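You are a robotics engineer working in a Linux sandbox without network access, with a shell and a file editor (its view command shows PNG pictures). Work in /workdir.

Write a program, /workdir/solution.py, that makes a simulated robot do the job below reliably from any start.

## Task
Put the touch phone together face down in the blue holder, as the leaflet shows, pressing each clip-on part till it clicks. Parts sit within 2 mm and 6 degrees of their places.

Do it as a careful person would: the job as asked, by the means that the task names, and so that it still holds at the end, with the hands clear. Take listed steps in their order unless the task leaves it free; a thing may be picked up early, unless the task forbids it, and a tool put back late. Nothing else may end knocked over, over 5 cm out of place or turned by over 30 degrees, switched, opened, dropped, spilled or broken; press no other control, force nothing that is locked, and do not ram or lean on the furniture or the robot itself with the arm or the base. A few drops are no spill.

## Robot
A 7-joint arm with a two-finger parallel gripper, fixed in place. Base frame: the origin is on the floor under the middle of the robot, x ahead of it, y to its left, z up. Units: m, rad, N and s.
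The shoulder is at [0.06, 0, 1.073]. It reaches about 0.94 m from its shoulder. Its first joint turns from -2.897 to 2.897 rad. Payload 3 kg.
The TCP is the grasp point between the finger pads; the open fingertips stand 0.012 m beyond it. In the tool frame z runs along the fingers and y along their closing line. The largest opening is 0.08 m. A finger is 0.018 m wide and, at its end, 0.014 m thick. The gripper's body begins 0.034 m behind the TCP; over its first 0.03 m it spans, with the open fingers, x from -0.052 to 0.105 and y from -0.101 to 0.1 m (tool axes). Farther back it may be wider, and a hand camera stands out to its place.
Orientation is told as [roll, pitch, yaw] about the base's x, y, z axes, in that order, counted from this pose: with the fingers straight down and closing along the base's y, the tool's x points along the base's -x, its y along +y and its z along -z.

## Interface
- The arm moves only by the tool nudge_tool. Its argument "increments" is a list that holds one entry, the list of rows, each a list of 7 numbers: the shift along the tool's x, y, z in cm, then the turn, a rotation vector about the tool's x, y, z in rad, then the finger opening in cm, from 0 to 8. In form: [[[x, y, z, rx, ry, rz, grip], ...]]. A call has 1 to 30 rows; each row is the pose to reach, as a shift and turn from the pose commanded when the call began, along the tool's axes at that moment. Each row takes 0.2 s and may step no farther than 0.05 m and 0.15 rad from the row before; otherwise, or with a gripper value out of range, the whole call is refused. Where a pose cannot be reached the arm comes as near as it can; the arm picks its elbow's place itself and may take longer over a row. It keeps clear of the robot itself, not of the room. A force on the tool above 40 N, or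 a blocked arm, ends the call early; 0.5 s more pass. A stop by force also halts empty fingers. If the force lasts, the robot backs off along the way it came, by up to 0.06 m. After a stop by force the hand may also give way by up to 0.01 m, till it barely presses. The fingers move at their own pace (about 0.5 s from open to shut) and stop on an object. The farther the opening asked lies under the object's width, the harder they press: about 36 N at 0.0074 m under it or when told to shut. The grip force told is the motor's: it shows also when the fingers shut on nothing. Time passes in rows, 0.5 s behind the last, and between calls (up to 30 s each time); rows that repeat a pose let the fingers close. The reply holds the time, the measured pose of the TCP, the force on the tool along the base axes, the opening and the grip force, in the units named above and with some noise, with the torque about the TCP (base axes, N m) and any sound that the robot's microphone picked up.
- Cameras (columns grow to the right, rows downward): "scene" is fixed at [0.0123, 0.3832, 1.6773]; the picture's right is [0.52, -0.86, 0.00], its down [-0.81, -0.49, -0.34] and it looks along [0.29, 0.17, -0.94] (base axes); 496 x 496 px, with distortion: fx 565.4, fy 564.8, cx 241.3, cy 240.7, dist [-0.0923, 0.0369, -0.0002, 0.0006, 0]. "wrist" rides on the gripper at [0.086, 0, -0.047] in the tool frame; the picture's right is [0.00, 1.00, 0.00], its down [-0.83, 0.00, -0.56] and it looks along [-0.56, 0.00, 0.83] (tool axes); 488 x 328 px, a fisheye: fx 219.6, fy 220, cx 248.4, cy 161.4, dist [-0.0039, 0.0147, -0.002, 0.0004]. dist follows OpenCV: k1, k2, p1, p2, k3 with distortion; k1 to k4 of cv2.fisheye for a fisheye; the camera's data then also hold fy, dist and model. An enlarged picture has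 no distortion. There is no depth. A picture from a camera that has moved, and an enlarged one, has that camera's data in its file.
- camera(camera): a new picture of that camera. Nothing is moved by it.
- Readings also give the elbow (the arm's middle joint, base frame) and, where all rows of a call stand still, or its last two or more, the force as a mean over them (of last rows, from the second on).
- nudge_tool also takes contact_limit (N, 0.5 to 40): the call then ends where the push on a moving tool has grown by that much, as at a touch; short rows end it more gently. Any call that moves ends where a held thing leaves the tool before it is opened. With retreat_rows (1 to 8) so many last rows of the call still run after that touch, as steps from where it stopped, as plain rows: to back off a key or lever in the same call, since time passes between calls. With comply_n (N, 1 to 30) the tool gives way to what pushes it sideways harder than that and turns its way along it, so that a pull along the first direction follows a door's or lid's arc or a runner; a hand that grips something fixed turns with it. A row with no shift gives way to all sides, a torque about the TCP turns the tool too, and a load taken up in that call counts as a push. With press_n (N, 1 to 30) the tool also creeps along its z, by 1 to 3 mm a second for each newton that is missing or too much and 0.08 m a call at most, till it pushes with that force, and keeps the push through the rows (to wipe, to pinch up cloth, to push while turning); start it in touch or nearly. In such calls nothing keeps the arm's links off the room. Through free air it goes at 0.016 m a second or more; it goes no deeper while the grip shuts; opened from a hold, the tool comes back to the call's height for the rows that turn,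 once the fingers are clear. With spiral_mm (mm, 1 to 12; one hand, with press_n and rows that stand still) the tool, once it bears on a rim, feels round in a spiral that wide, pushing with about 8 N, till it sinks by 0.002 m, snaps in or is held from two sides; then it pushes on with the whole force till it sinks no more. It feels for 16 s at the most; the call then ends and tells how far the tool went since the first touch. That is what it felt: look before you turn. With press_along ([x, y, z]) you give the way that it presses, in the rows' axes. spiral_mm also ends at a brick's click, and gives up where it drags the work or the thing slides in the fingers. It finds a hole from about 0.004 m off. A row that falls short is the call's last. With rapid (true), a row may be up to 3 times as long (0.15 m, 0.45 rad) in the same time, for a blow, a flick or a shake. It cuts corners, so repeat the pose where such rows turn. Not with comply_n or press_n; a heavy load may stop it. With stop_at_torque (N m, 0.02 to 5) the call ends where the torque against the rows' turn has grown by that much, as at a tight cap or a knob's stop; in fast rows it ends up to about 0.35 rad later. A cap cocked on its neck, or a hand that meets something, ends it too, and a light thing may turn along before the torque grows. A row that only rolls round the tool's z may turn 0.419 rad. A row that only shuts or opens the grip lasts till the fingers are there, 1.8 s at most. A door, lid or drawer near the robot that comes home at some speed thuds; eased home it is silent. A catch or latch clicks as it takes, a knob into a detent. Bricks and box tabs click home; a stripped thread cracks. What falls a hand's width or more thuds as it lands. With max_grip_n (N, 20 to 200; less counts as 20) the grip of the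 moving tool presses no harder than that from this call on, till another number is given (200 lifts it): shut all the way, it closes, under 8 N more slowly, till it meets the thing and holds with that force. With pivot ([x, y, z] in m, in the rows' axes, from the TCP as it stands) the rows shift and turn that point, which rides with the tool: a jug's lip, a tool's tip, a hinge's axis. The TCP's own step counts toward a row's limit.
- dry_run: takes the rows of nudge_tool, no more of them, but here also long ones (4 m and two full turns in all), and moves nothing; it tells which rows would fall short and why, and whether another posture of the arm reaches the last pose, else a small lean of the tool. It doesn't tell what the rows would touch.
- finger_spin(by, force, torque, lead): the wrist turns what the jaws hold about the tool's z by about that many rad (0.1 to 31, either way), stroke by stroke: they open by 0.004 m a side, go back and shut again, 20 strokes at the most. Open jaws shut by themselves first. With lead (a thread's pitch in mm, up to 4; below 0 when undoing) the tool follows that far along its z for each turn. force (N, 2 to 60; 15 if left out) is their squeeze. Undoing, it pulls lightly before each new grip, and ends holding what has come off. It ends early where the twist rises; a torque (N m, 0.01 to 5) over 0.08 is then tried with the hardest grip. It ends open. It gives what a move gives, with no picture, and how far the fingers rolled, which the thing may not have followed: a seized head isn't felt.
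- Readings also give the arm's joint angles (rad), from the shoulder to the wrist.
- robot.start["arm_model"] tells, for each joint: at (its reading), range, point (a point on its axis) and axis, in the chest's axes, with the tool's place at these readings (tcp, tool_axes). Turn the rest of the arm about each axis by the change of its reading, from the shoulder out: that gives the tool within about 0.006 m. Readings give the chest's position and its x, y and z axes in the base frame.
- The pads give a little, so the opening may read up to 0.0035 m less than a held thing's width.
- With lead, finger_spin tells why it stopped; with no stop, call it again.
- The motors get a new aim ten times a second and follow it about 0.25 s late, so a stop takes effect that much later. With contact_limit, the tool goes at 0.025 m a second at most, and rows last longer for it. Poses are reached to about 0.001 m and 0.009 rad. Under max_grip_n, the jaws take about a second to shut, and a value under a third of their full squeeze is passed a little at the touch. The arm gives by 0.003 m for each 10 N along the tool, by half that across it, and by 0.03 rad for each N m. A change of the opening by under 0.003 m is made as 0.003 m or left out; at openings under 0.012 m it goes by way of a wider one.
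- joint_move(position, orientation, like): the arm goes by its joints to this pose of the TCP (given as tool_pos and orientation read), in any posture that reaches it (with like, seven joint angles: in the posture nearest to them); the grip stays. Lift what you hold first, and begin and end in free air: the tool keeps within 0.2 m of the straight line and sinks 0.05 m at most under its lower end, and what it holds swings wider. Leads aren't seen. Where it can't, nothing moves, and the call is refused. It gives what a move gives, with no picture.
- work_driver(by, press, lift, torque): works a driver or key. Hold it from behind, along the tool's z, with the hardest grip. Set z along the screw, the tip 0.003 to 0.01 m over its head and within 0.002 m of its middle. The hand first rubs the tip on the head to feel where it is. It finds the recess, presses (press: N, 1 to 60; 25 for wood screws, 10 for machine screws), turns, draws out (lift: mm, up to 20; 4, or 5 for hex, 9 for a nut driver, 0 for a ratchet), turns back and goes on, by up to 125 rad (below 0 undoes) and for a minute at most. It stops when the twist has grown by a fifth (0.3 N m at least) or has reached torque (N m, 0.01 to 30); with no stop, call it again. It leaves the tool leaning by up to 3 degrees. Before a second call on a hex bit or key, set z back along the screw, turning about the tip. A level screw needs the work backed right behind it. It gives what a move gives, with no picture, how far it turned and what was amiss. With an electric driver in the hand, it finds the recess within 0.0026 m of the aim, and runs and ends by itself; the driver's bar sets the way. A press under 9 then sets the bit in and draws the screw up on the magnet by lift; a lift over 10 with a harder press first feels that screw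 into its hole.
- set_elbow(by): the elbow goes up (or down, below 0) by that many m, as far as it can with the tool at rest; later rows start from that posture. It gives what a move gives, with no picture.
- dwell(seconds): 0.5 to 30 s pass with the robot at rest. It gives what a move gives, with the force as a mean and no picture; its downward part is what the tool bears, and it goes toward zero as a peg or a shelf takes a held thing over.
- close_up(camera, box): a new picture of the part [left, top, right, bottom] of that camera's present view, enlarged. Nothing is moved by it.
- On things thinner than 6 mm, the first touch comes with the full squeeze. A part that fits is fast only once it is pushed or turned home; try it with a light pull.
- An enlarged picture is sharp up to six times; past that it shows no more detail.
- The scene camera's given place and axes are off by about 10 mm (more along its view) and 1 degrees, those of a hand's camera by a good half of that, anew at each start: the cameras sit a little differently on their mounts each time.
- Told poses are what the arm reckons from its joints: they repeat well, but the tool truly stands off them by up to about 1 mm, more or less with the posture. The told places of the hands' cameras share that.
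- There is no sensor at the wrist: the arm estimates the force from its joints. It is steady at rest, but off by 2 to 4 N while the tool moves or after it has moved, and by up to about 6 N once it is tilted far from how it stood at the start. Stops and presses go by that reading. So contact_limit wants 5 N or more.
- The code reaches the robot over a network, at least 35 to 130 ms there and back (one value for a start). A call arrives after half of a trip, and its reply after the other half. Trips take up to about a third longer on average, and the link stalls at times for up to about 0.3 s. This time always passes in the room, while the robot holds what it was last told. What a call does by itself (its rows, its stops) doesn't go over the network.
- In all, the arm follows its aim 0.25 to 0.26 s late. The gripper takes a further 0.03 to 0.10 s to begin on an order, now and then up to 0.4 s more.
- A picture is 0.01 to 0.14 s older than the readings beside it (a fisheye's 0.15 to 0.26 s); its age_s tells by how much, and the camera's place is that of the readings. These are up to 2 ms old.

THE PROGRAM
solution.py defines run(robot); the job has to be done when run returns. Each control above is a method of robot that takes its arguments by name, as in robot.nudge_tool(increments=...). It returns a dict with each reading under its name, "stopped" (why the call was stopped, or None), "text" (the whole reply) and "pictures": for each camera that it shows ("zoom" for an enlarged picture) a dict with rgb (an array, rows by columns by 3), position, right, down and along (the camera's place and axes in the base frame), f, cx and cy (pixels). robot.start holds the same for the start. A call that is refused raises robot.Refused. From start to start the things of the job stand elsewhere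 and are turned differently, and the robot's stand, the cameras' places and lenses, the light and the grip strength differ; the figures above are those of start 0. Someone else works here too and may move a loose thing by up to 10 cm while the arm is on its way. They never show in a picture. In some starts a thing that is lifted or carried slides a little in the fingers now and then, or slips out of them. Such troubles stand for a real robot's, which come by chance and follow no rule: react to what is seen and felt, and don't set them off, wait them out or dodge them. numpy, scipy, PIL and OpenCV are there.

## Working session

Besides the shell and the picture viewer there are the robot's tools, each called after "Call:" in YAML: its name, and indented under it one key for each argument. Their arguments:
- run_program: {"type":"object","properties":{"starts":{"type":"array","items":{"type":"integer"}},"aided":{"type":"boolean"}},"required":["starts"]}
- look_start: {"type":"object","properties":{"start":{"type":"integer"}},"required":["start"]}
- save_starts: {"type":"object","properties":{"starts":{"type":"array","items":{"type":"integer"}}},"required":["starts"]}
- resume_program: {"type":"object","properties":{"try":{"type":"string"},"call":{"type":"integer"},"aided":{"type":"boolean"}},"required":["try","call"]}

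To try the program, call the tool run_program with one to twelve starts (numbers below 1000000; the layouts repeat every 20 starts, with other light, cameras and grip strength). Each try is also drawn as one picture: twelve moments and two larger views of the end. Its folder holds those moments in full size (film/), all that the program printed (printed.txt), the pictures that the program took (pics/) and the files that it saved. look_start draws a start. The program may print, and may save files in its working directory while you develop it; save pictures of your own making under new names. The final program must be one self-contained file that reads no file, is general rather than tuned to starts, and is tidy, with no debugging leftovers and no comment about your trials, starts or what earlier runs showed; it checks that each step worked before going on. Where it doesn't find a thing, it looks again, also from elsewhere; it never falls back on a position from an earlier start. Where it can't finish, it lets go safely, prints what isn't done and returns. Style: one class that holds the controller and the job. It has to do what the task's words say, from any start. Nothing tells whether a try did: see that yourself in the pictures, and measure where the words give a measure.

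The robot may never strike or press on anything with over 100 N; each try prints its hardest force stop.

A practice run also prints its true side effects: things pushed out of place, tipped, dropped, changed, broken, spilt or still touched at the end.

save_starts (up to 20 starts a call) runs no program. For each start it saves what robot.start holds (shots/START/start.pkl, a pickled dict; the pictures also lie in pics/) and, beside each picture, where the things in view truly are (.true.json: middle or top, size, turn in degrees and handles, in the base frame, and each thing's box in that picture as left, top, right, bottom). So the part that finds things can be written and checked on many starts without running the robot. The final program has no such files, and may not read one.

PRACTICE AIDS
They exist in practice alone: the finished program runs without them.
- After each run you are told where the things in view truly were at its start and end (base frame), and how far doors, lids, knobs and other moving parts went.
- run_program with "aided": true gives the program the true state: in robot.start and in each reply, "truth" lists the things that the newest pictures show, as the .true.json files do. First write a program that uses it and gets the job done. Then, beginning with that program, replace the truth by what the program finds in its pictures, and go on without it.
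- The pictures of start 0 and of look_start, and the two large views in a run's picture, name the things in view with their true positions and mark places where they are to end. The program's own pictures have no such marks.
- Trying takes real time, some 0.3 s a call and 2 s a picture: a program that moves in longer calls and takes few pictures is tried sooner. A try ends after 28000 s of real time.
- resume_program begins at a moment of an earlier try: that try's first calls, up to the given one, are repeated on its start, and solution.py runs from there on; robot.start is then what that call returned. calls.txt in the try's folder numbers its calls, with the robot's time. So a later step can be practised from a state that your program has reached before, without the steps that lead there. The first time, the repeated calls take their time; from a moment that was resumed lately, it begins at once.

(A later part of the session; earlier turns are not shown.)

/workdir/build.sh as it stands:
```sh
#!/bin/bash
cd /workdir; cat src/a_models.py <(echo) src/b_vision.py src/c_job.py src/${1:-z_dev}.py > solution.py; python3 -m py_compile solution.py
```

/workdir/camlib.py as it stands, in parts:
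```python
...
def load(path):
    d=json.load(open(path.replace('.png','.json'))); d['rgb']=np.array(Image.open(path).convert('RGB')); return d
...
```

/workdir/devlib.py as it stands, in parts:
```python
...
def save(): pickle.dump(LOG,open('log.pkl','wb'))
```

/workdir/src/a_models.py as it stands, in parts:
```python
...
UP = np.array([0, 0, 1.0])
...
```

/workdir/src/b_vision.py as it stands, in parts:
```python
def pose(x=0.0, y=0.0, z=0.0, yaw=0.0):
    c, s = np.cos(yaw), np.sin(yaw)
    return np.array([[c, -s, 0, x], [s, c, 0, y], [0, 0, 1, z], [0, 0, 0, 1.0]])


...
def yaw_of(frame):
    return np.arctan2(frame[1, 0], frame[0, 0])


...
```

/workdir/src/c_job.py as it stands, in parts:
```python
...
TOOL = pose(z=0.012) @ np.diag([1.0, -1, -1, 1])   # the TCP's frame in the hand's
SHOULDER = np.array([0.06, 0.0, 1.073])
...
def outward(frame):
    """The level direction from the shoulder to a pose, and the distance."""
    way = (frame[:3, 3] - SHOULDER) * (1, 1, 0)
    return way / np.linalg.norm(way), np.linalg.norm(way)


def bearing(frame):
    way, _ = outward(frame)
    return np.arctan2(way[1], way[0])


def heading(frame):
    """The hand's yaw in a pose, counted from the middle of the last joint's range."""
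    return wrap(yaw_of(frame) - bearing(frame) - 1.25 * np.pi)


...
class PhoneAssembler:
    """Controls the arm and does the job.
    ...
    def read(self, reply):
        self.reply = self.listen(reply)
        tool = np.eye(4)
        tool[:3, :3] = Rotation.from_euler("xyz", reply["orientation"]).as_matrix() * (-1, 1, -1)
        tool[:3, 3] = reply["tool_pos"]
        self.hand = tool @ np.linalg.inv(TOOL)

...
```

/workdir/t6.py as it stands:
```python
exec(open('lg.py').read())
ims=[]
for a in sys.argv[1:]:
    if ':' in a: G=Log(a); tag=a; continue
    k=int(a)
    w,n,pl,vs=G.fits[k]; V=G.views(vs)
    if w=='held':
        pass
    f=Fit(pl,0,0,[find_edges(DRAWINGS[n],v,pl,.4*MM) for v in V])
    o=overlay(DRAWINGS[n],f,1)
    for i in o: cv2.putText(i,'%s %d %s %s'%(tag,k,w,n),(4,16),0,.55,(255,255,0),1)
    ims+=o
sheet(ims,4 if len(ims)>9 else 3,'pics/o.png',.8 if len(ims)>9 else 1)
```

Call:
run_program:
  starts: [5,7,2,3,4,6,9,10,11,12]
  aided: true

```text
start 5: the program ran to its end; ended at 868 s after 591 calls; force stops 0; side effects: none; picture: runs/013_start5/film.png
truly, at the start (base frame, m): touch panel middle [0.026, 0.73, 0.76], turned -45.0 degrees; white display module middle [0.086, 0.79, 0.757], turned -45.0 degrees; earpiece middle [0.088, 0.643, 0.757], turned -45.0 degrees; home button middle [0.122, 0.609, 0.757], turned -45.0 degrees; main board middle [0.142, 0.846, 0.757], turned -45.0 degrees; ringer middle [0.12, 0.674, 0.758], turned -45.0 degrees; coin motor middle [0.153, 0.64, 0.758], turned -45.0 degrees; shield can middle [0.156, 0.575, 0.757], turned -45.0 degrees; square camera middle [0.19, 0.541, 0.76], turned -45.0 degrees; inner frame middle [0.278, 0.465, 0.759], turned -43.0 degrees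; yellow sim card middle [0.187, 0.606, 0.756], turned -45.0 degrees; memory card middle [0.221, 0.572, 0.756], turned -45.0 degrees; teal battery middle [0.335, 0.527, 0.758], turned -43.0 degrees; rose gold cover middle [0.391, 0.587, 0.759], turned -43.0 degrees; small parts rest middle [0.155, 0.607, 0.748], turned -45.0 degrees; frame rest middle [0.335, 0.527, 0.75], turned -43.0 degrees
truly, at the end (base frame, m): touch panel middle [0.244, 0.697, 0.762], turned -45.0 degrees; inner frame middle [0.244, 0.697, 0.766], turned -45.0 degrees; rose gold cover middle [0.244, 0.697, 0.771], turned -45.0 degrees; small parts rest middle [0.155, 0.607, 0.748], turned -45.0 degrees; panel rest middle [0.086, 0.789, 0.748], turned -45.0 degrees; frame rest middle [0.336, 0.528, 0.75], turned -43.0 degrees; leaflet middle [0.373, 0.826, 0.873], turned -45.0 degrees; green wide plug middle [0.499, 0.415, 0.744], turned -45.0 degrees; green charging lead middle [0.454, 0.334, 0.742]

start 7: the program ran to its end; ended at 8 s after 6 calls; force stops 0; side effects: none; picture: runs/013_start7/film.png
truly, at the start (base frame, m): touch panel middle [0.005, 0.715, 0.76], turned -45.0 degrees; white display module middle [0.064, 0.774, 0.757], turned -45.0 degrees; earpiece middle [0.111, 0.652, 0.757], turned -51.0 degrees; home button middle [0.141, 0.615, 0.757], turned -51.0 degrees; main board middle [0.121, 0.83, 0.757], turned -45.0 degrees; ringer middle [0.145, 0.68, 0.758], turned -51.0 degrees; coin motor middle [0.175, 0.643, 0.758], turned -51.0 degrees; shield can middle [0.171, 0.578, 0.757], turned -51.0 degrees; square camera middle [0.202, 0.541, 0.76], turned -51.0 degrees; inner frame middle [0.291, 0.447, 0.759], turned -42.0 degrees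; yellow sim card middle [0.205, 0.606, 0.756], turned -51.0 degrees; memory card middle [0.236, 0.568, 0.756], turned -51.0 degrees; teal battery middle [0.347, 0.51, 0.758], turned -42.0 degrees; rose gold cover middle [0.402, 0.571, 0.759], turned -42.0 degrees
truly, at the end (base frame, m): touch panel middle [0.005, 0.715, 0.76], turned -45.0 degrees; white display module middle [0.064, 0.774, 0.757], turned -45.0 degrees; earpiece middle [0.111, 0.652, 0.757], turned -51.0 degrees; home button middle [0.141, 0.615, 0.757], turned -51.0 degrees; main board middle [0.121, 0.83, 0.757], turned -45.0 degrees; ringer middle [0.145, 0.68, 0.758], turned -51.0 degrees; coin motor middle [0.175, 0.643, 0.758], turned -51.0 degrees; shield can middle [0.171, 0.578, 0.757], turned -51.0 degrees; square camera middle [0.202, 0.541, 0.76], turned -51.0 degrees; inner frame middle [0.291, 0.447, 0.759], turned -42.0 degrees; yellow sim card middle [0.205, 0.606, 0.756], turned -51.0 degrees; memory card middle [0.236, 0.568, 0.756], turned -51.0 degrees; teal battery middle [0.347, 0.51, 0.758], turned -42.0 degrees; rose gold cover middle [0.402, 0.571, 0.759], turned -42.0 degrees; small parts rest middle [0.173, 0.61, 0.748], turned -51.0 degrees; panel rest middle [0.064, 0.774, 0.748], turned -45.0 degrees
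 out of the arm's reach")
<run_path>.Trouble: a place is out of the arm's reach

start 2: the program ran to its end; ended at 844 s after 572 calls; force stops 0; side effects: none; picture: runs/013_start2/film.png
truly, at the start (base frame, m): touch panel middle [0.238, 0.66, 0.76], turned -45.0 degrees; white display module middle [0.298, 0.719, 0.757], turned -45.0 degrees; earpiece middle [0.322, 0.561, 0.757], turned -42.0 degrees; home button middle [0.358, 0.529, 0.757], turned -42.0 degrees; main board middle [0.354, 0.776, 0.757], turned -45.0 degrees; ringer middle [0.352, 0.594, 0.758], turned -42.0 degrees; coin motor middle [0.387, 0.562, 0.758], turned -42.0 degrees; shield can middle [0.394, 0.497, 0.757], turned -42.0 degrees; square camera middle [0.43, 0.465, 0.76], turned -42.0 degrees; inner frame middle [0.506, 0.374, 0.759], turned -52.0 degrees; yellow sim card middle [0.423, 0.53, 0.756], turned -42.0 degrees; memory card middle [0.459, 0.498, 0.756], turned -42.0 degrees; teal battery middle [0.573, 0.425, 0.758], turned -52.0 degrees; rose gold cover middle [0.638, 0.475, 0.759], turned -52.0 degrees; green charging lead middle [0.666, 0.263, 0.742]; red charging lead middle [0.744, 0.185, 0.742]
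truly, at the end (base frame, m): touch panel middle [0.456, 0.626, 0.762], turned -45.0 degrees; inner frame middle [0.456, 0.626, 0.766], turned -45.0 degrees; rose gold cover middle [0.456, 0.626, 0.771], turned -45.0 degrees; small parts rest middle [0.391, 0.529, 0.748], turned -42.0 degrees; panel rest middle [0.298, 0.718, 0.748], turned -45.0 degrees; frame rest middle [0.573, 0.425, 0.75], turned -52.0 degrees; leaflet middle [0.585, 0.755, 0.873], turned -45.0 degrees; green wide plug middle [0.711, 0.345, 0.744], turned -45.0 degrees; green charging lead middle [0.666, 0.263, 0.742]

start 3: the program ran to its end; ended at 858 s after 577 calls; force stops 0; side effects: none; picture: runs/013_start3/film.png
truly, at the start (base frame, m): touch panel middle [0.026, 0.73, 0.76], turned -45.0 degrees; white display module middle [0.086, 0.79, 0.757], turned -45.0 degrees; earpiece middle [0.088, 0.643, 0.757], turned -45.0 degrees; home button middle [0.122, 0.609, 0.757], turned -45.0 degrees; main board middle [0.142, 0.846, 0.757], turned -45.0 degrees; ringer middle [0.12, 0.674, 0.758], turned -45.0 degrees; coin motor middle [0.153, 0.64, 0.758], turned -45.0 degrees; shield can middle [0.156, 0.575, 0.757], turned -45.0 degrees; square camera middle [0.19, 0.541, 0.76], turned -45.0 degrees; inner frame middle [0.278, 0.479, 0.759], turned -45.0 degrees; yellow sim card middle [0.187, 0.606, 0.756], turned -45.0 degrees; memory card middle [0.221, 0.572, 0.756], turned -45.0 degrees; teal battery middle [0.337, 0.538, 0.758], turned -45.0 degrees; rose gold cover middle [0.395, 0.596, 0.759], turned -45.0 degrees
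truly, at the end (base frame, m): touch panel middle [0.244, 0.697, 0.762], turned -45.0 degrees; inner frame middle [0.244, 0.697, 0.766], turned -45.0 degrees; rose gold cover middle [0.244, 0.697, 0.771], turned -45.0 degrees; small parts rest middle [0.155, 0.607, 0.748], turned -45.0 degrees; frame rest middle [0.337, 0.538, 0.75], turned -45.0 degrees; panel rest middle [0.086, 0.789, 0.748], turned -45.0 degrees; leaflet middle [0.373, 0.826, 0.873], turned -45.0 degrees; green wide plug middle [0.499, 0.415, 0.744], turned -45.0 degrees; green charging lead middle [0.454, 0.334, 0.742]

start 4: the program ran to its end; ended at 45 s after 29 calls; force stops 0; side effects: none; picture: runs/013_start4/film.png
truly, at the start (base frame, m): touch panel middle [0.168, 0.66, 0.76], turned -45.0 degrees; white display module middle [0.227, 0.719, 0.757], turned -45.0 degrees; earpiece middle [0.23, 0.572, 0.757], turned -45.0 degrees; home button middle [0.264, 0.538, 0.757], turned -45.0 degrees; main board middle [0.284, 0.776, 0.757], turned -45.0 degrees; ringer middle [0.261, 0.603, 0.758], turned -45.0 degrees; coin motor middle [0.295, 0.569, 0.758], turned -45.0 degrees; shield can middle [0.298, 0.504, 0.757], turned -45.0 degrees; square camera middle [0.332, 0.47, 0.76], turned -45.0 degrees; inner frame middle [0.419, 0.408, 0.759], turned -45.0 degrees; yellow sim card middle [0.329, 0.535, 0.756], turned -45.0 degrees; memory card middle [0.363, 0.501, 0.756], turned -45.0 degrees; teal battery middle [0.479, 0.467, 0.758], turned -45.0 degrees; rose gold cover middle [0.537, 0.525, 0.759], turned -45.0 degrees
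truly, at the end (base frame, m): touch panel middle [0.168, 0.66, 0.76], turned -45.0 degrees; white display module middle [0.227, 0.719, 0.757], turned -45.0 degrees; earpiece middle [0.23, 0.572, 0.757], turned -45.0 degrees; home button middle [0.264, 0.538, 0.757], turned -45.0 degrees; main board middle [0.284, 0.776, 0.757], turned -45.0 degrees; ringer middle [0.261, 0.603, 0.758], turned -45.0 degrees; coin motor middle [0.295, 0.569, 0.758], turned -45.0 degrees; shield can middle [0.298, 0.504, 0.757], turned -45.0 degrees; square camera middle [0.332, 0.47, 0.76], turned -45.0 degrees; inner frame middle [0.419, 0.408, 0.759], turned -45.0 degrees; yellow sim card middle [0.329, 0.535, 0.756], turned -45.0 degrees; memory card middle [0.363, 0.501, 0.756], turned -45.0 degrees; teal battery middle [0.479, 0.467, 0.758], turned -45.0 degrees; rose gold cover middle [0.537, 0.525, 0.759], turned -45.0 degrees; small parts rest middle [0.296, 0.537, 0.748], turned -45.0 degrees; leaflet middle [0.515, 0.755, 0.873], turned -45.0 degrees
not be calibrated")
<run_path>.Trouble: the hand camera could not be calibrated

start 6: the program ran to its end; ended at 731 s after 505 calls; force stops 0; side effects: none; picture: runs/013_start6/film.png
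truly, at the start (base frame, m): touch panel middle [0.168, 0.66, 0.76], turned -45.0 degrees; white display module middle [0.227, 0.719, 0.757], turned -45.0 degrees; earpiece middle [0.233, 0.537, 0.757], turned -39.0 degrees; home button middle [0.271, 0.507, 0.757], turned -39.0 degrees; main board middle [0.284, 0.776, 0.757], turned -45.0 degrees; ringer middle [0.261, 0.571, 0.758], turned -39.0 degrees; coin motor middle [0.298, 0.541, 0.758], turned -39.0 degrees; shield can middle [0.308, 0.477, 0.757], turned -39.0 degrees; square camera middle [0.345, 0.447, 0.76], turned -39.0 degrees; inner frame middle [0.427, 0.363, 0.759], turned -44.0 degrees; yellow sim card middle [0.335, 0.511, 0.756], turned -39.0 degrees; memory card middle [0.373, 0.481, 0.756], turned -39.0 degrees; teal battery middle [0.486, 0.423, 0.758], turned -44.0 degrees; rose gold cover middle [0.543, 0.482, 0.759], turned -44.0 degrees; green charging lead middle [0.595, 0.263, 0.742]; frame rest middle [0.486, 0.423, 0.75], turned -44.0 degrees
truly, at the end (base frame, m): touch panel middle [0.386, 0.626, 0.762], turned -45.0 degrees; inner frame middle [0.386, 0.626, 0.766], turned -45.0 degrees; rose gold cover middle [0.386, 0.626, 0.771], turned -45.0 degrees; small parts rest middle [0.303, 0.509, 0.748], turned -39.0 degrees; panel rest middle [0.228, 0.719, 0.748], turned -45.0 degrees; frame rest middle [0.486, 0.423, 0.75], turned -44.0 degrees; leaflet middle [0.515, 0.755, 0.873], turned -45.0 degrees; green wide plug middle [0.64, 0.345, 0.744], turned -45.0 degrees; green charging lead middle [0.595, 0.263, 0.742]

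start 9: the program ran to its end; ended at 902 s after 583 calls; force stops 0; side effects: none; picture: runs/013_start9/film.png
truly, at the start (base frame, m): touch panel middle [0.097, 0.73, 0.76], turned -45.0 degrees; white display module middle [0.156, 0.79, 0.757], turned -45.0 degrees; earpiece middle [0.157, 0.609, 0.757], turned -44.0 degrees; home button middle [0.192, 0.576, 0.757], turned -44.0 degrees; main board middle [0.213, 0.846, 0.757], turned -45.0 degrees; ringer middle [0.187, 0.641, 0.758], turned -44.0 degrees; coin motor middle [0.222, 0.607, 0.758], turned -44.0 degrees; shield can middle [0.226, 0.542, 0.757], turned -44.0 degrees; square camera middle [0.261, 0.509, 0.76], turned -44.0 degrees; inner frame middle [0.367, 0.46, 0.759], turned -45.0 degrees; yellow sim card middle [0.257, 0.574, 0.756], turned -44.0 degrees; memory card middle [0.291, 0.541, 0.756], turned -44.0 degrees; teal battery middle [0.426, 0.52, 0.758], turned -45.0 degrees; rose gold cover middle [0.484, 0.578, 0.759], turned -45.0 degrees; green charging lead middle [0.525, 0.334, 0.742]; frame rest middle [0.426, 0.52, 0.75], turned -45.0 degrees
truly, at the end (base frame, m): touch panel middle [0.315, 0.697, 0.762], turned -45.0 degrees; inner frame middle [0.315, 0.697, 0.766], turned -45.0 degrees; rose gold cover middle [0.315, 0.697, 0.771], turned -45.0 degrees; small parts rest middle [0.224, 0.575, 0.748], turned -44.0 degrees; panel rest middle [0.156, 0.79, 0.748], turned -45.0 degrees; frame rest middle [0.427, 0.52, 0.75], turned -45.0 degrees; leaflet middle [0.444, 0.826, 0.873], turned -45.0 degrees; green wide plug middle [0.57, 0.415, 0.744], turned -45.0 degrees; green charging lead middle [0.525, 0.334, 0.742]

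start 10: the program ran to its end; ended at 876 s after 585 calls; force stops 0; side effects: none; picture: runs/013_start10/film.png
truly, at the start (base frame, m): touch panel middle [0.062, 0.695, 0.76], turned -45.0 degrees; white display module middle [0.121, 0.754, 0.757], turned -45.0 degrees; earpiece middle [0.146, 0.595, 0.757], turned -48.0 degrees; home button middle [0.178, 0.559, 0.757], turned -48.0 degrees; main board middle [0.177, 0.811, 0.757], turned -45.0 degrees; ringer middle [0.179, 0.625, 0.758], turned -48.0 degrees; coin motor middle [0.211, 0.589, 0.758], turned -48.0 degrees; shield can middle [0.21, 0.524, 0.757], turned -48.0 degrees; square camera middle [0.242, 0.488, 0.76], turned -48.0 degrees; inner frame middle [0.329, 0.413, 0.759], turned -49.0 degrees; yellow sim card middle [0.243, 0.553, 0.756], turned -48.0 degrees; memory card middle [0.275, 0.518, 0.756], turned -48.0 degrees; teal battery middle [0.392, 0.469, 0.758], turned -49.0 degrees; rose gold cover middle [0.454, 0.523, 0.759], turned -49.0 degrees; small parts rest middle [0.21, 0.556, 0.748], turned -48.0 degrees; frame rest middle [0.392, 0.469, 0.75], turned -49.0 degrees
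truly, at the end (base frame, m): touch panel middle [0.28, 0.661, 0.762], turned -45.0 degrees; inner frame middle [0.28, 0.661, 0.766], turned -45.0 degrees; rose gold cover middle [0.28, 0.661, 0.771], turned -45.0 degrees; small parts rest middle [0.21, 0.556, 0.748], turned -48.0 degrees; panel rest middle [0.122, 0.755, 0.748], turned -45.0 degrees; frame rest middle [0.393, 0.469, 0.75], turned -49.0 degrees; leaflet middle [0.409, 0.79, 0.873], turned -45.0 degrees; green wide plug middle [0.534, 0.38, 0.744], turned -45.0 degrees; green charging lead middle [0.489, 0.298, 0.742]

start 11: the program ran to its end; ended at 901 s after 596 calls; force stops 0; side effects: none; picture: runs/013_start11/film.png
truly, at the start (base frame, m): touch panel middle [0.168, 0.73, 0.76], turned -45.0 degrees; white display module middle [0.227, 0.79, 0.757], turned -45.0 degrees; earpiece middle [0.221, 0.616, 0.757], turned -45.0 degrees; home button middle [0.255, 0.582, 0.757], turned -45.0 degrees; main board middle [0.284, 0.846, 0.757], turned -45.0 degrees; ringer middle [0.252, 0.647, 0.758], turned -45.0 degrees; coin motor middle [0.286, 0.613, 0.758], turned -45.0 degrees; shield can middle [0.289, 0.548, 0.757], turned -45.0 degrees; square camera middle [0.323, 0.514, 0.76], turned -45.0 degrees; inner frame middle [0.43, 0.45, 0.759], turned -50.0 degrees; yellow sim card middle [0.32, 0.579, 0.756], turned -45.0 degrees; memory card middle [0.354, 0.545, 0.756], turned -45.0 degrees; teal battery middle [0.495, 0.504, 0.758], turned -50.0 degrees; rose gold cover middle [0.558, 0.556, 0.759], turned -50.0 degrees; small parts rest middle [0.287, 0.58, 0.748], turned -45.0 degrees; panel rest middle [0.227, 0.79, 0.748], turned -45.0 degrees
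truly, at the end (base frame, m): touch panel middle [0.386, 0.697, 0.762], turned -45.0 degrees; inner frame middle [0.386, 0.697, 0.766], turned -45.0 degrees; rose gold cover middle [0.386, 0.697, 0.771], turned -45.0 degrees; small parts rest middle [0.287, 0.581, 0.748], turned -45.0 degrees; panel rest middle [0.229, 0.789, 0.748], turned -45.0 degrees; frame rest middle [0.495, 0.504, 0.75], turned -51.0 degrees; leaflet middle [0.515, 0.826, 0.873], turned -45.0 degrees; green wide plug middle [0.64, 0.415, 0.744], turned -45.0 degrees; green charging lead middle [0.595, 0.334, 0.742]

start 12: the program ran to its end; ended at 44 s after 26 calls; force stops 0; side effects: none; picture: runs/013_start12/film.png
truly, at the start (base frame, m): touch panel middle [0.097, 0.73, 0.76], turned -45.0 degrees; white display module middle [0.156, 0.79, 0.757], turned -45.0 degrees; earpiece middle [0.159, 0.643, 0.757], turned -45.0 degrees; home button middle [0.193, 0.609, 0.757], turned -45.0 degrees; main board middle [0.213, 0.846, 0.757], turned -45.0 degrees; ringer middle [0.19, 0.674, 0.758], turned -45.0 degrees; coin motor middle [0.224, 0.64, 0.758], turned -45.0 degrees; shield can middle [0.227, 0.575, 0.757], turned -45.0 degrees; square camera middle [0.261, 0.541, 0.76], turned -45.0 degrees; inner frame middle [0.349, 0.479, 0.759], turned -45.0 degrees; yellow sim card middle [0.258, 0.606, 0.756], turned -45.0 degrees; memory card middle [0.292, 0.572, 0.756], turned -45.0 degrees; teal battery middle [0.408, 0.538, 0.758], turned -45.0 degrees; rose gold cover middle [0.466, 0.596, 0.759], turned -45.0 degrees
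truly, at the end (base frame, m): touch panel middle [0.097, 0.73, 0.76], turned -45.0 degrees; white display module middle [0.156, 0.79, 0.757], turned -45.0 degrees; earpiece middle [0.159, 0.643, 0.757], turned -45.0 degrees; home button middle [0.193, 0.609, 0.757], turned -45.0 degrees; main board middle [0.213, 0.846, 0.757], turned -45.0 degrees; ringer middle [0.19, 0.674, 0.758], turned -45.0 degrees; coin motor middle [0.224, 0.64, 0.758], turned -45.0 degrees; shield can middle [0.227, 0.575, 0.757], turned -45.0 degrees; square camera middle [0.261, 0.541, 0.76], turned -45.0 degrees; inner frame middle [0.349, 0.479, 0.759], turned -45.0 degrees; yellow sim card middle [0.258, 0.606, 0.756], turned -45.0 degrees; memory card middle [0.292, 0.572, 0.756], turned -45.0 degrees; teal battery middle [0.408, 0.538, 0.758], turned -45.0 degrees; rose gold cover middle [0.466, 0.596, 0.759], turned -45.0 degrees; small parts rest middle [0.226, 0.607, 0.748], turned -45.0 degrees; leaflet middle [0.435, 0.838, 0.873], turned -45.0 degrees
not be calibrated")
<run_path>.Trouble: the hand camera could not be calibrated
```

```bash
cd /workdir && for s in 7 4 12; do echo "### $s"; grep -v drift runs/013_start$s/out.txt | cut -c1-200 | head -8; head -4 runs/013_start$s/replies.txt | cut -c1-560; done; grep -E "TROUBLE|COAXED|REPLY|MOVED|SHORT|touched" runs/013_start*/out.txt | grep -v "heard: snap" | grep -v "rest" | cut -c9-190
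```

```text
### 7
c2 SHORT [ 308.58  -44.25   89.3    -1.51    2.42 -451.85]
c4 SHORT [ 309.07  -44.33   89.3    -1.51    2.42 -451.85]
c5 FAILED                    ~~~~~~~~~~~~~~~~^^ |   File "solution.py", line 793, in find_holder |     view = self.look(guess[:3, 3], 0.11, yaw_of(guess) + ALONG, 0.02, 0.15) |   File "solution.py", l
c2 nudge_tool 22 [-43.66  33.89  15.8    0.     0.    -0.8    8.  ] {} STOP= None | clock: 5.9 | tool_pos: [0.0033, 0.513, 1.0093] | orientation: [0.002, -0.002, 0.351] | ft_force: [-1.2, -0.6, -0.3] | ft_torque: [0.02, -0.07, 0.06] | grip_width: 0.0801 | grip_force: 0.0 | joint angles: [-0.093, -1.414, 1.307, 2.149, 1.293, 1.7, 0.511] | out of reach, approached as far as the arm can: row 9 (row 9: the arm would meet the robot's body; short by 0.008 m and 0.017 rad) | joints allow a turn about the tool's z of: [1.571, -0.175]
c4 nudge_tool 13 [-29.68   9.48   9.01   0.     0.    -0.45   8.  ] {} STOP= None | clock: 6.8 | tool_pos: [0.0029, 0.5127, 1.0093] | orientation: [0.002, -0.002, 0.351] | ft_force: [-1.1, -0.8, -0.3] | ft_torque: [0.01, -0.08, 0.03] | grip_width: 0.0801 | grip_force: 0.0 | joint angles: [-0.091, -1.415, 1.307, 2.15, 1.293, 1.7, 0.511] | out of reach, approached as far as the arm can: row 1 (row 1: the arm would meet the robot's body; short by 0.029 m and 0.035 rad) | joints allow a turn about the tool's z of: [1.571, -0.175]
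c6 nudge_tool 5 [-0.   0.  -0.9  0.  -0.  -0.   8. ] {} STOP= None | clock: 8.4 | tool_pos: [0.0027, 0.5128, 1.0182] | orientation: [0.002, -0.002, 0.351] | ft_force: [-0.7, -0.2, -1.0] | mean force: [-0.64, -0.09, -0.95] | ft_torque: [-0.01, 0.04, 0.04] | grip_width: 0.0801 | grip_force: 0.0 | joint angles: [-0.093, -1.405, 1.292, 2.14, 1.278, 1.709, 0.515] | joints allow a turn about the tool's z of: [1.571, 0.0]
### 4
c3 holder 0.51 [403.14 633.46 753.  ] -47.01 720.42
c6 level 0.7584 [-0.7, -2.2, 1.7]
c28 calibrated [  0.15 -13.83  -1.72 -22.56   3.69  -3.07] q=0.34 w=0.31 fit#0 v1
c28 FAILED call last): |   File "solution.py", line 1262, in run |     job.assemble() |     ~~~~~~~~~~~~^^ |   File "solution.py", line 1155, in assemble |     self.calibrate_camera(self.find_holder()
c1 joint_move 1 [] {'position': [0.2651363486369013, 0.41172694649235636, 1.035], 'orientation': [0.0, 0.0, 0.8028513427743827], 'like': [1.1085625443994178, -0.25, 0.0, 2.45, 0.0, 0.95, 0.3057112016250354]} STOP= None | clock: 4.4 | tool_pos: [0.2655, 0.4117, 1.035] | orientation: [0.002, 0.0, 0.803] | ft_force: [-0.3, -1.0, 0.2] | ft_torque: [0.0, 0.0, 0.09] | grip_width: 0.08 | grip_force: 0.2 | joint angles: [1.056, -0.218, 0.051, 2.414, 0.016, 0.946, 0.293]
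c2 nudge_tool 12 [-24.71   7.18  11.51   0.    -0.     0.     8.  ] {} STOP= None | clock: 7.4 | tool_pos: [0.3852, 0.6391, 0.9201] | orientation: [0.0, -0.002, 0.801] | ft_force: [0.9, -2.9, -0.7] | mean force: [1.33, -2.25, -0.74] | ft_torque: [0.4, 0.03, -0.11] | grip_width: 0.08 | grip_force: 0.1 | joint angles: [1.077, 0.677, 0.028, 1.473, -0.021, 0.991, 0.311] | joints allow a turn about the tool's z of: [1.92, -4.363]
c4 nudge_tool 17 [ 0.38 -1.62 13.51 -0.    0.   -1.52  0.  ] {} STOP= None | clock: 12.2 | tool_pos: [0.3943, 0.625, 0.7849] | orientation: [0.0, 0.0, 2.323] | ft_force: [-0.5, -1.5, 2.4] | mean force: [-0.12, -1.03, 2.09] | ft_torque: [0.21, -0.14, 0.06] | grip_width: 0.0 | grip_force: 31.7 | joint angles: [0.848, 0.902, 0.283, 1.494, -0.314, 0.789, -1.072] | joints allow a turn about the tool's z of: [3.665, -2.793]
c5 nudge_tool 25 [0.   0.   1.66 0.   0.   0.   0.  ] {'contact_limit': 6} STOP= None | clock: 17.7 | tool_pos: [0.394, 0.6255, 0.7704] | orientation: [0.0, 0.0, 2.321] | ft_force: [-2.0, -2.1, 5.4] | ft_torque: [0.04, 0.01, 0.07] | grip_width: 0.0 | grip_force: 31.4 | joint angles: [0.853, 0.934, 0.278, 1.48, -0.319, 0.773, -1.068] | joints allow a turn about the tool's z of: [3.665, -2.793]
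### 12
c3 holder 0.55 [325.15 702.49 753.  ] -46.01 750.87
c5 level 0.7590 [-0.4, -1.4, 0.1]
c25 calibrated [ 1.32 -4.37  4.25  7.84 -7.33 -8.89] q=0.25 w=0.12 fit#0 v1
c25 FAILED call last): |   File "solution.py", line 1262, in run |     job.assemble() |     ~~~~~~~~~~~~^^ |   File "solution.py", line 1155, in assemble |     self.calibrate_camera(self.find_holder()
c1 joint_move 1 [] {'position': [0.20958879876151157, 0.43499792101237456, 1.035], 'orientation': [0.0, 0.0, 0.8028513427743827], 'like': [1.2395804698092083, -0.25, 0.0, 2.45, 0.0, 0.95, 0.4367291270348259]} STOP= None | clock: 4.8 | tool_pos: [0.2095, 0.4346, 1.0347] | orientation: [0.003, 0.0, 0.799] | ft_force: [0.0, -0.6, -0.3] | ft_torque: [-0.14, 0.01, -0.13] | grip_width: 0.08 | grip_force: 0.1 | joint angles: [1.218, -0.22, 0.019, 2.416, 0.01, 0.944, 0.431]
c2 nudge_tool 12 [-25.06  10.85  11.5    0.     0.    -0.     8.  ] {} STOP= None | clock: 7.8 | tool_pos: [0.3059, 0.6903, 0.9201] | orientation: [0.0, 0.005, 0.806] | ft_force: [-0.1, 0.1, -0.9] | mean force: [0.14, 0.67, -1.04] | ft_torque: [-0.38, -0.07, 0.02] | grip_width: 0.08 | grip_force: 0.0 | joint angles: [1.22, 0.737, 0.01, 1.368, -0.007, 1.042, 0.424] | joints allow a turn about the tool's z of: [1.92, -4.363]
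c4 nudge_tool 17 [-1.08 -0.5  13.51  0.   -0.   -1.53  0.  ] {} STOP= None | clock: 12.6 | tool_pos: [0.3173, 0.6947, 0.7853] | orientation: [-0.009, 0.005, 2.337] | ft_force: [-1.2, -0.9, -1.5] | mean force: [-1.15, -0.81, -1.43] | ft_torque: [-0.11, -0.17, 0.09] | grip_width: 0.0 | grip_force: 28.0 | joint angles: [1.026, 0.998, 0.264, 1.304, -0.3, 0.873, -0.97] | joints allow a turn about the tool's z of: [3.491, -2.967]
c5 nudge_tool 25 [-0.    0.01  1.66  0.   -0.   -0.    0.  ] {'contact_limit': 6} STOP= stopped in row 25: the force on the tool changed by as much as was asked; the commanded pose now lies on the row's line, as far along as the tool got | clock: 18.1 | tool_pos: [0.3169, 0.6949, 0.7711] | orientation: [-0.007, 0.005, 2.337] | ft_force: [-0.4, -1.4, 0.1] | ft_torque: [-0.17, 0.01, 0.16] | grip_width: 0.0 | grip_force: 27.6 | joint angles: [1.03, 1.028, 0.258, 1.288, -0.305, 0.859, -0.969] | joints allow a turn about the tool's z of: [3.491, -2.967] | sto
_start10/out.txt:c466 TROUBLE the battery has slid in the fingers [-12.99   0.27  22.25   7.99  -2.02  -6.19]
_start11/out.txt:c57 REPLY ['stopped in row 7: the held thing left the tool; the commande']
_start11/out.txt:c57 TROUBLE the arm was stopped on its way: stopped in row 7: the held thing left the tool; the commanded pose is now the measured one [-94.28 -69.03  25.42   2.    
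_start11/out.txt:c120 MOVED main board [284. 846. 757. -45.] [262. 825. 757. -45.]
_start2/out.txt:c157 COAXED earpiece [ 1.14  0.9   1.66  3.   -5.    0.84] [2.5, -0.4, 4.2]
_start2/out.txt:c282 MOVED touch panel [457. 627. 764. -45.] [457. 627. 761. -45.]
_start2/out.txt:c397 TROUBLE the memory card has slid in the fingers [23.81 15.28 22.73  5.    0.    0.51]
_start3/out.txt:c90 MOVED main board [142. 846. 757. -45.] [136. 840. 757. -45.]
_start3/out.txt:c157 COAXED home button [0.4  0.16 1.14 2.   4.   0.39] [1.4, 1.5, 5.1]
_start3/out.txt:c313 MOVED touch panel [245. 697. 764. -45.] [245. 698. 761. -45.]
_start5/out.txt:c96 MOVED main board [142. 846. 757. -45.] [134. 839. 757. -45.]
_start5/out.txt:c512 MOVED ringer [211. 729. 771. -45.] [213. 730. 768. -45.]
_start6/out.txt:c267 MOVED touch panel [386. 626. 764. -45.] [386. 627. 761. -45.]
_start6/out.txt:c490 MOVED ringer [353. 659. 771. -45.] [354. 660. 768. -45.]
_start7/out.txt:c2 SHORT [ 308.58  -44.25   89.3    -1.51    2.42 -451.85]
_start7/out.txt:c4 SHORT [ 309.07  -44.33   89.3    -1.51    2.42 -451.85]
_start9/out.txt:c99 MOVED main board [213. 846. 757. -45.] [201. 834. 757. -45.]
_start9/out.txt:c339 MOVED earpiece [348. 664. 761. -47.] [349. 665. 761. -44.]
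_start9/out.txt:c558 MOVED inner frame [316. 697. 768. -45.] [315. 698. 765. -45.]
```

```bash
cd /workdir && ls runs/013_start7 runs/013_start7/pics; cut -c1-400 runs/013_start7/calls.txt; python3 - <<'E'
import pickle
st=pickle.load(open('/workdir/shots/7/start.pkl','rb')); print(st['text'][:900])
E
grep -E "holder|level|calibrated" runs/013_start*/out.txt | grep -vE "base|MOVED|FAILED" | cut -c9-130; python3 t6.py 13:4 0
```

```text
runs/013_start7:
calls.txt
film
film.png
log.pkl
out.txt
pics
printed.txt
replies.txt
solution.py

runs/013_start7/pics:
000_scene.json
000_scene.png
000_wrist.json
000_wrist.png
1 5.9 s nudge_tool
2 6.8 s nudge_tool
3 8.4 s nudge_tool
clock: 0.0
tool_pos: [-0.1871, 0.3654, 1.078]
orientation: [0.0, 0.0, 0.0]
ft_force: [0.0, 0.0, 0.0]
ft_torque: [0.0, 0.0, 0.0]
grip_width: 0.0801
grip_force: 0.0
joint angles: [0.934, -0.742, 1.059, 2.356, 0.661, 1.279, 1.634]
elbow: [-0.107, -0.1051, 1.333]
chest position: [-0.0001, 0.0001, 1.073]
chest axes: [[1.0, 0.0, 0.0], [0.0, 1.0, 0.0], [0.0, 0.0, 1.0]]
_start10/out.txt:c3 holder 0.57 [271.25 663.17 763.  ] -44.00 696.00
_start10/out.txt:c6 level 0.7587 [-0.3, 2.1, 0.7]
_start10/out.txt:c26 calibrated [-4.88  0.15  1.05 -7.62 -9.95  0.11] q=0.88 w=0.88 fit#0 v1
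_start11/out.txt:c3 holder 0.60 [381.87 690.98 758.  ] -43.99 762.27
_start11/out.txt:c6 level 0.7583 [-0.3, -1.3, 1.4]
_start11/out.txt:c26 calibrated [ 1.64  3.73  3.87 -6.67 -2.06  5.29] q=0.95 w=0.94 fit#0 v1
_start12/out.txt:c3 holder 0.55 [325.15 702.49 753.  ] -46.01 750.87
_start12/out.txt:c5 level 0.7590 [-0.4, -1.4, 0.1]
_start12/out.txt:c25 calibrated [ 1.32 -4.37  4.25  7.84 -7.33 -8.89] q=0.25 w=0.12 fit#0 v1
_start2/out.txt:c3 holder 0.64 [453.5  627.54 763.  ] -45.00 740.71
_start2/out.txt:c6 level 0.7583 [-0.5, 0.5, 1.3]
_start2/out.txt:c28 calibrated [-2.89 -0.88  3.62  5.04 -0.26 -6.37] q=0.95 w=0.94 fit#0 v1
_start3/out.txt:c3 holder 0.59 [245.67 698.75 763.  ] -44.00 723.00
_start3/out.txt:c6 level 0.7579 [1.5, 0.8, 2.7]
_start3/out.txt:c28 calibrated [  3.3   -4.5   -4.49   1.44 -11.5    3.1 ] q=0.96 w=0.95 fit#0 v1
_start4/out.txt:c3 holder 0.51 [403.14 633.46 753.  ] -47.01 720.42
_start4/out.txt:c6 level 0.7584 [-0.7, -2.2, 1.7]
_start4/out.txt:c28 calibrated [  0.15 -13.83  -1.72 -22.56   3.69  -3.07] q=0.34 w=0.31 fit#0 v1
_start5/out.txt:c3 holder 0.60 [245.94 690.34 753.  ] -44.00 714.94
_start5/out.txt:c5 level 0.7591 [0.1, -1.6, -0.8]
_start5/out.txt:c37 calibrated [ 4.95  5.76 -3.95 -2.94 -1.57  5.98] q=0.91 w=0.87 fit#0 v1
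_start6/out.txt:c3 holder 0.55 [390.55 627.54 753.  ] -44.00 709.27
_start6/out.txt:c5 level 0.7585 [-1.2, -0.1, 0.6]
_start6/out.txt:c25 calibrated [  2.87   0.07 -10.95  -2.98   2.06   2.33] q=0.90 w=0.89 fit#0 v1
_start9/out.txt:c3 holder 0.63 [318.53 692.14 763.  ] -44.00 738.85
_start9/out.txt:c6 level 0.7581 [-0.6, -0.3, 2.0]
_start9/out.txt:c38 calibrated [  4.04  -5.95   1.15 -14.4    2.38   8.49] q=0.97 w=0.96 fit#0 v3
```

View /workdir/pics/o.png

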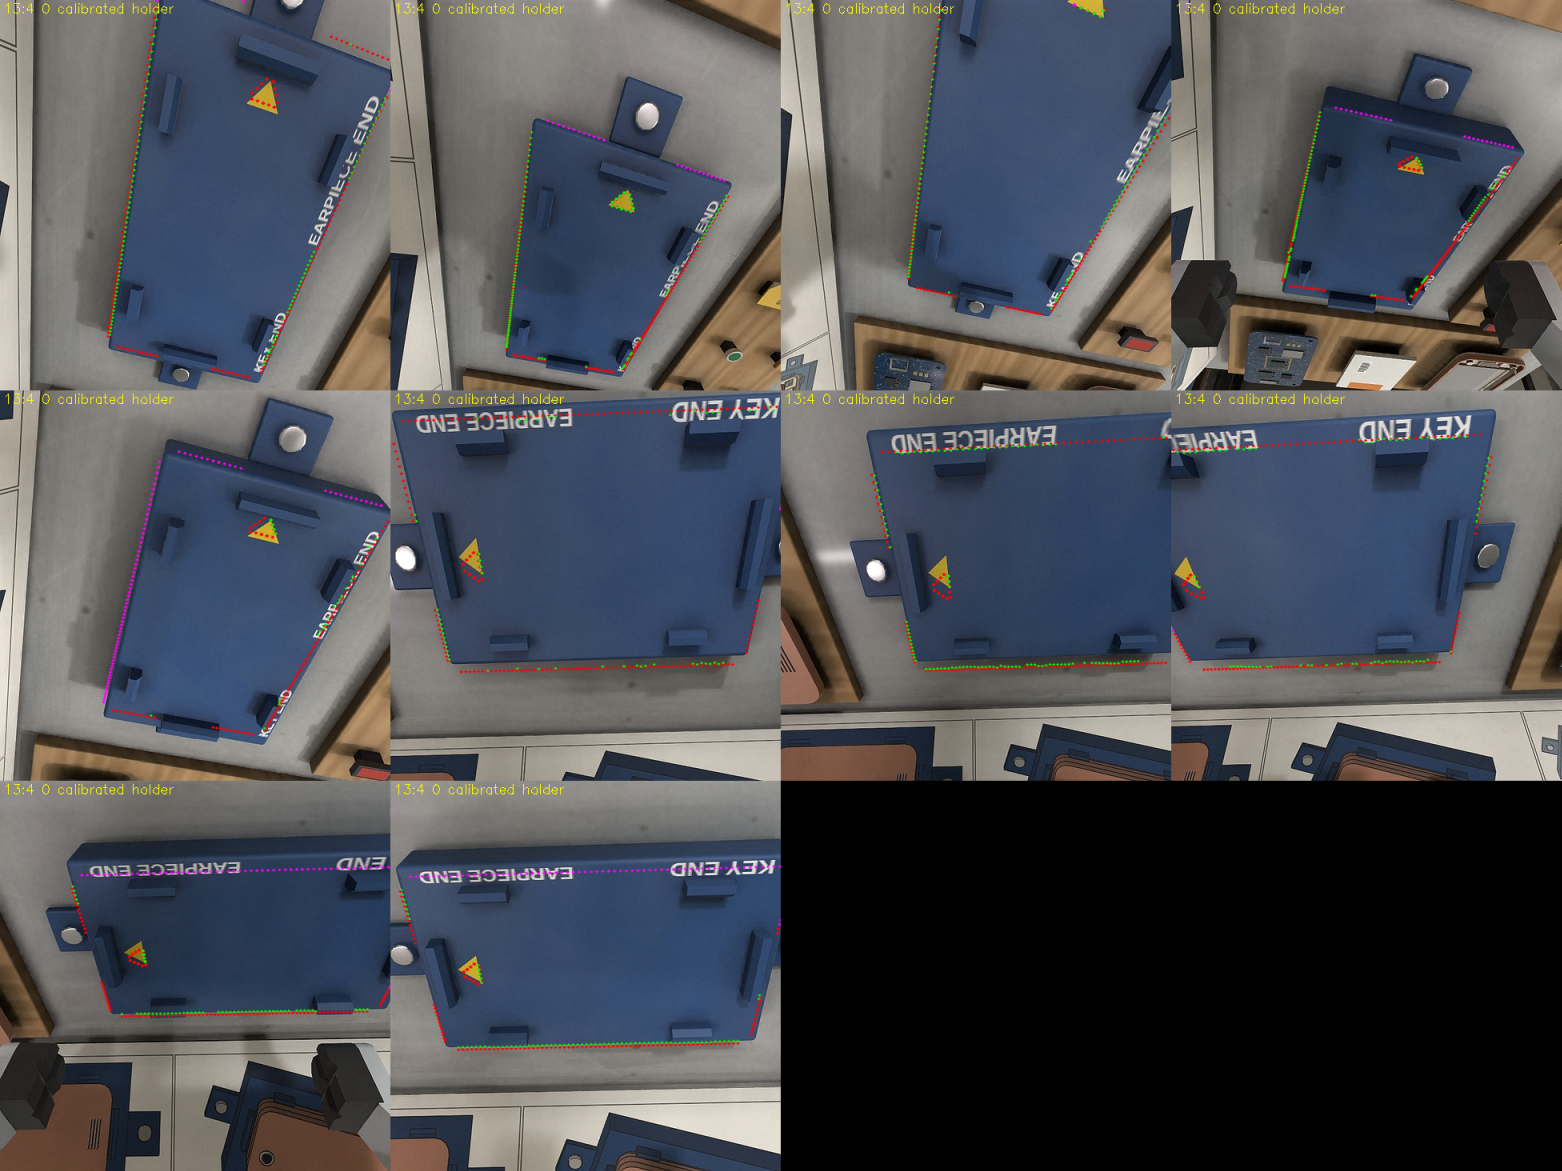

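```bash
cd /workdir && python3 - <<'E'
import re,glob,numpy as np
np.set_printoptions(precision=2,suppress=True,linewidth=170)
for f in sorted(glob.glob('runs/013_*/out.txt')):
    v=np.array([[float(x) for x in re.search(r'\[([^\]]*)\]',l).group(1).split()] for l in open(f) if ' drift ' in l])
    if len(v)<5: continue
    n=np.linalg.norm(v[:,:3]+0.1*np.cross(v[:,3:],[0,0,1]),axis=1)
    print(f[9:17],len(v),'sd',v.std(0),'pct',np.percentile(n,[50,80,90,95,99]),'over',(n>.55).sum(),'first',n[:6])
E
cat > src/x_probe.py <<'E'


def run(robot):
    job = PhoneAssembler(robot)
    target = pose(0.24, 0.69, 0.9, np.radians(-135))
    ready = pose(*SHOULDER + 0.46 * outward(target)[0] - 0.05 * UP, yaw_of(target))
    like = np.array([bearing(ready), -0.25, 0, 2.45, 0, 0.95, -heading(ready) - np.pi / 4])
    def go(ready, **kw):
        tool = ready @ TOOL
        angles = Rotation.from_matrix(tool[:3, :3] * (-1, 1, -1)).as_euler("xyz")
        try:
            job.read(robot.joint_move(position=tool[:3, 3].tolist(), orientation=angles.tolist(), **kw))
            print("ok", job.reply["joint angles"], job.reply["tool_pos"])
            return True
        except robot.Refused as e:
            print("refused", str(e)[:300])
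    if not go(ready, like=like.tolist()):
        job.read(robot.set_elbow(by=0.15)); print(job.reply["joint angles"], job.reply["text"][-200:])
        go(ready, like=like.tolist()) or go(ready)
E
./build.sh x_probe
```

```text
start10/ 147 sd [0.21 0.21 0.18 1.08 0.75 0.69] pct [0.28 0.43 0.51 0.55 0.81] over 8 first [0.51 0.23 0.32 0.27 0.25 0.33]
start11/ 153 sd [0.17 0.21 0.18 0.91 0.82 0.69] pct [0.28 0.4  0.46 0.5  0.57] over 3 first [0.42 0.44 0.29 0.25 0.36 0.19]
start12/ 11 sd [0.14 0.1  0.22 1.16 0.87 0.8 ] pct [0.3  0.36 0.44 0.49 0.53] over 0 first [0.2  0.44 0.15 0.36 0.3  0.35]
start2/o 141 sd [0.22 0.2  0.19 0.73 0.6  0.62] pct [0.3  0.41 0.49 0.57 0.64] over 8 first [0.17 0.31 0.37 0.3  0.45 0.17]
start3/o 146 sd [0.21 0.16 0.17 0.81 0.69 0.67] pct [0.26 0.38 0.46 0.52 0.59] over 5 first [0.44 0.5  0.7  0.47 0.33 0.27]
start4/o 12 sd [0.14 0.14 0.17 1.61 0.89 0.81] pct [0.3  0.46 0.52 0.56 0.58] over 1 first [0.41 0.18 0.27 0.2  0.59 0.4 ]
start5/o 151 sd [0.19 0.18 0.21 0.73 0.72 0.69] pct [0.3  0.43 0.55 0.58 0.67] over 15 first [0.18 0.3  0.69 0.63 0.63 0.58]
start6/o 125 sd [0.17 0.19 0.19 0.62 0.72 0.72] pct [0.28 0.39 0.45 0.51 0.62] over 3 first [0.32 0.16 0.15 0.33 0.28 0.27]
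start9/o 152 sd [0.21 0.21 0.21 1.3  1.12 0.98] pct [0.3  0.45 0.55 0.61 0.98] over 14 first [0.32 0.99 0.86 0.86 0.22 0.6 ]
```

Call:
run_program:
  starts: [7]
  aided: true

```text
start 7: the program ran to its end; ended at 1 s after 4 calls; force stops 0; side effects: none; picture: runs/014_start7/film.png
truly, at the start (base frame, m): touch panel middle [0.005, 0.715, 0.76], turned -45.0 degrees; white display module middle [0.064, 0.774, 0.757], turned -45.0 degrees; earpiece middle [0.111, 0.652, 0.757], turned -51.0 degrees; home button middle [0.141, 0.615, 0.757], turned -51.0 degrees; main board middle [0.121, 0.83, 0.757], turned -45.0 degrees; ringer middle [0.145, 0.68, 0.758], turned -51.0 degrees; coin motor middle [0.175, 0.643, 0.758], turned -51.0 degrees; shield can middle [0.171, 0.578, 0.757], turned -51.0 degrees; square camera middle [0.202, 0.541, 0.76], turned -51.0 degrees; inner frame middle [0.291, 0.447, 0.759], turned -42.0 degrees; yellow sim card middle [0.205, 0.606, 0.756], turned -51.0 degrees; memory card middle [0.236, 0.568, 0.756], turned -51.0 degrees; teal battery middle [0.347, 0.51, 0.758], turned -42.0 degrees; rose gold cover middle [0.402, 0.571, 0.759], turned -42.0 degrees
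truly, at the end (base frame, m): touch panel middle [0.005, 0.715, 0.76], turned -45.0 degrees; white display module middle [0.064, 0.774, 0.757], turned -45.0 degrees; earpiece middle [0.111, 0.652, 0.757], turned -51.0 degrees; home button middle [0.141, 0.615, 0.757], turned -51.0 degrees; main board middle [0.121, 0.83, 0.757], turned -45.0 degrees; ringer middle [0.145, 0.68, 0.758], turned -51.0 degrees; coin motor middle [0.175, 0.643, 0.758], turned -51.0 degrees; shield can middle [0.171, 0.578, 0.757], turned -51.0 degrees; square camera middle [0.202, 0.541, 0.76], turned -51.0 degrees; inner frame middle [0.291, 0.447, 0.759], turned -42.0 degrees; yellow sim card middle [0.205, 0.606, 0.756], turned -51.0 degrees; memory card middle [0.236, 0.568, 0.756], turned -51.0 degrees; teal battery middle [0.347, 0.51, 0.758], turned -42.0 degrees; rose gold cover middle [0.402, 0.571, 0.759], turned -42.0 degrees
refused it found no way there; nothing moved
[1.108, -0.583, 0.944, 2.375, 0.503, 1.182, 1.761] 2, 1.761]
elbow: [-0.0591, -0.09, 1.3639]
out of reach, approached as far as the arm can: row 1
chest position: [-0.0001, 0.0001, 1.073]
chest axes: [[1.0, 0.0, 0.0], [0.0, 1.0, 0.0], [0.0, 0.0, 1.0]]
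refused it found no way there; nothing moved
refused it found no way there; nothing moved
```

```bash
cd /workdir && ls runs/013_start7/film | head -20; python3 - <<'E'
from PIL import Image
import glob,pickle
fs=sorted(glob.glob('/workdir/runs/013_start7/film/*'))
ims=[Image.open(fs[0]).convert('RGB'),Image.open(fs[-1]).convert('RGB'),Image.open('/workdir/runs/013_start7/pics/000_scene.png').convert('RGB')]
print([i.size for i in ims])
ims=[i.resize((int(i.width*500/i.height),500)) for i in ims]
W=Image.new('RGB',(sum(i.width for i in ims),500)); x=0
for i in ims: W.paste(i,(x,0)); x+=i.width
W.save('/workdir/pics/o.png')
for s in (3,4,5,7,11,12,13,18,1,17):
    st=pickle.load(open('/workdir/shots/%d/start.pkl'%s,'rb')); print(s,st['pictures']['scene']['position'],st['joint angles'],st['tool_pos'])
E
```

```text
00_0s.png
01_0s.png
02_0s.png
03_6s.png
04_6s.png
05_6s.png
06_6s.png
07_6s.png
08_6s.png
09_8s.png
10_8s.png
11_8s.png
[(640, 400), (640, 400), (496, 496)]
3 [0.1144 0.3319 1.7077] [2.257, 0.162, -0.211, 2.026, 0.04, 0.958, 2.026] [-0.2097, 0.5141, 1.0111]
4 [0.1403 0.3669 1.7255] [1.108, -0.459, 0.667, 2.553, 0.335, 0.984, 1.532] [-0.0318, 0.4014, 1.0308]
5 [-0.1133  0.611   1.6797] [1.422, -0.042, 0.031, 2.201, 0.0, 0.979, 1.452] [0.1216, 0.5197, 1.0414]
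7 [0.0068 0.4237 1.7606] [0.934, -0.742, 1.059, 2.356, 0.661, 1.279, 1.634] [-0.1871, 0.3654, 1.078]
11 [0.1317 0.441  1.7212] [1.023, -0.136, 0.585, 2.381, 0.098, 0.876, 1.539] [0.0399, 0.4813, 1.0061]
12 [0.0391 0.2687 1.7035] [1.566, -0.101, 0.456, 2.236, 0.054, 0.997, 1.991] [-0.1663, 0.4559, 1.0493]
13 [-0.0024  0.4059  1.7148] [1.466, -0.108, 0.541, 2.157, 0.063, 1.079, 1.976] [-0.1665, 0.4661, 1.0789]
18 [0.1358 0.3524 1.6774] [1.134, -0.274, 0.415, 2.484, 0.138, 0.915, 1.452] [0.0664, 0.4426, 1.0209]
1 [0.3831 0.2546 1.7175] [-0.133, -0.51, -0.471, 2.679, -0.278, 0.944, -0.386] [0.37, -0.2139, 1.0167]
17 [0.3973 0.3117 1.6999] [0.414, -0.431, 0.0, 2.592, 0.0, 0.981, 0.414] [0.4226, 0.1589, 1.0426]
```

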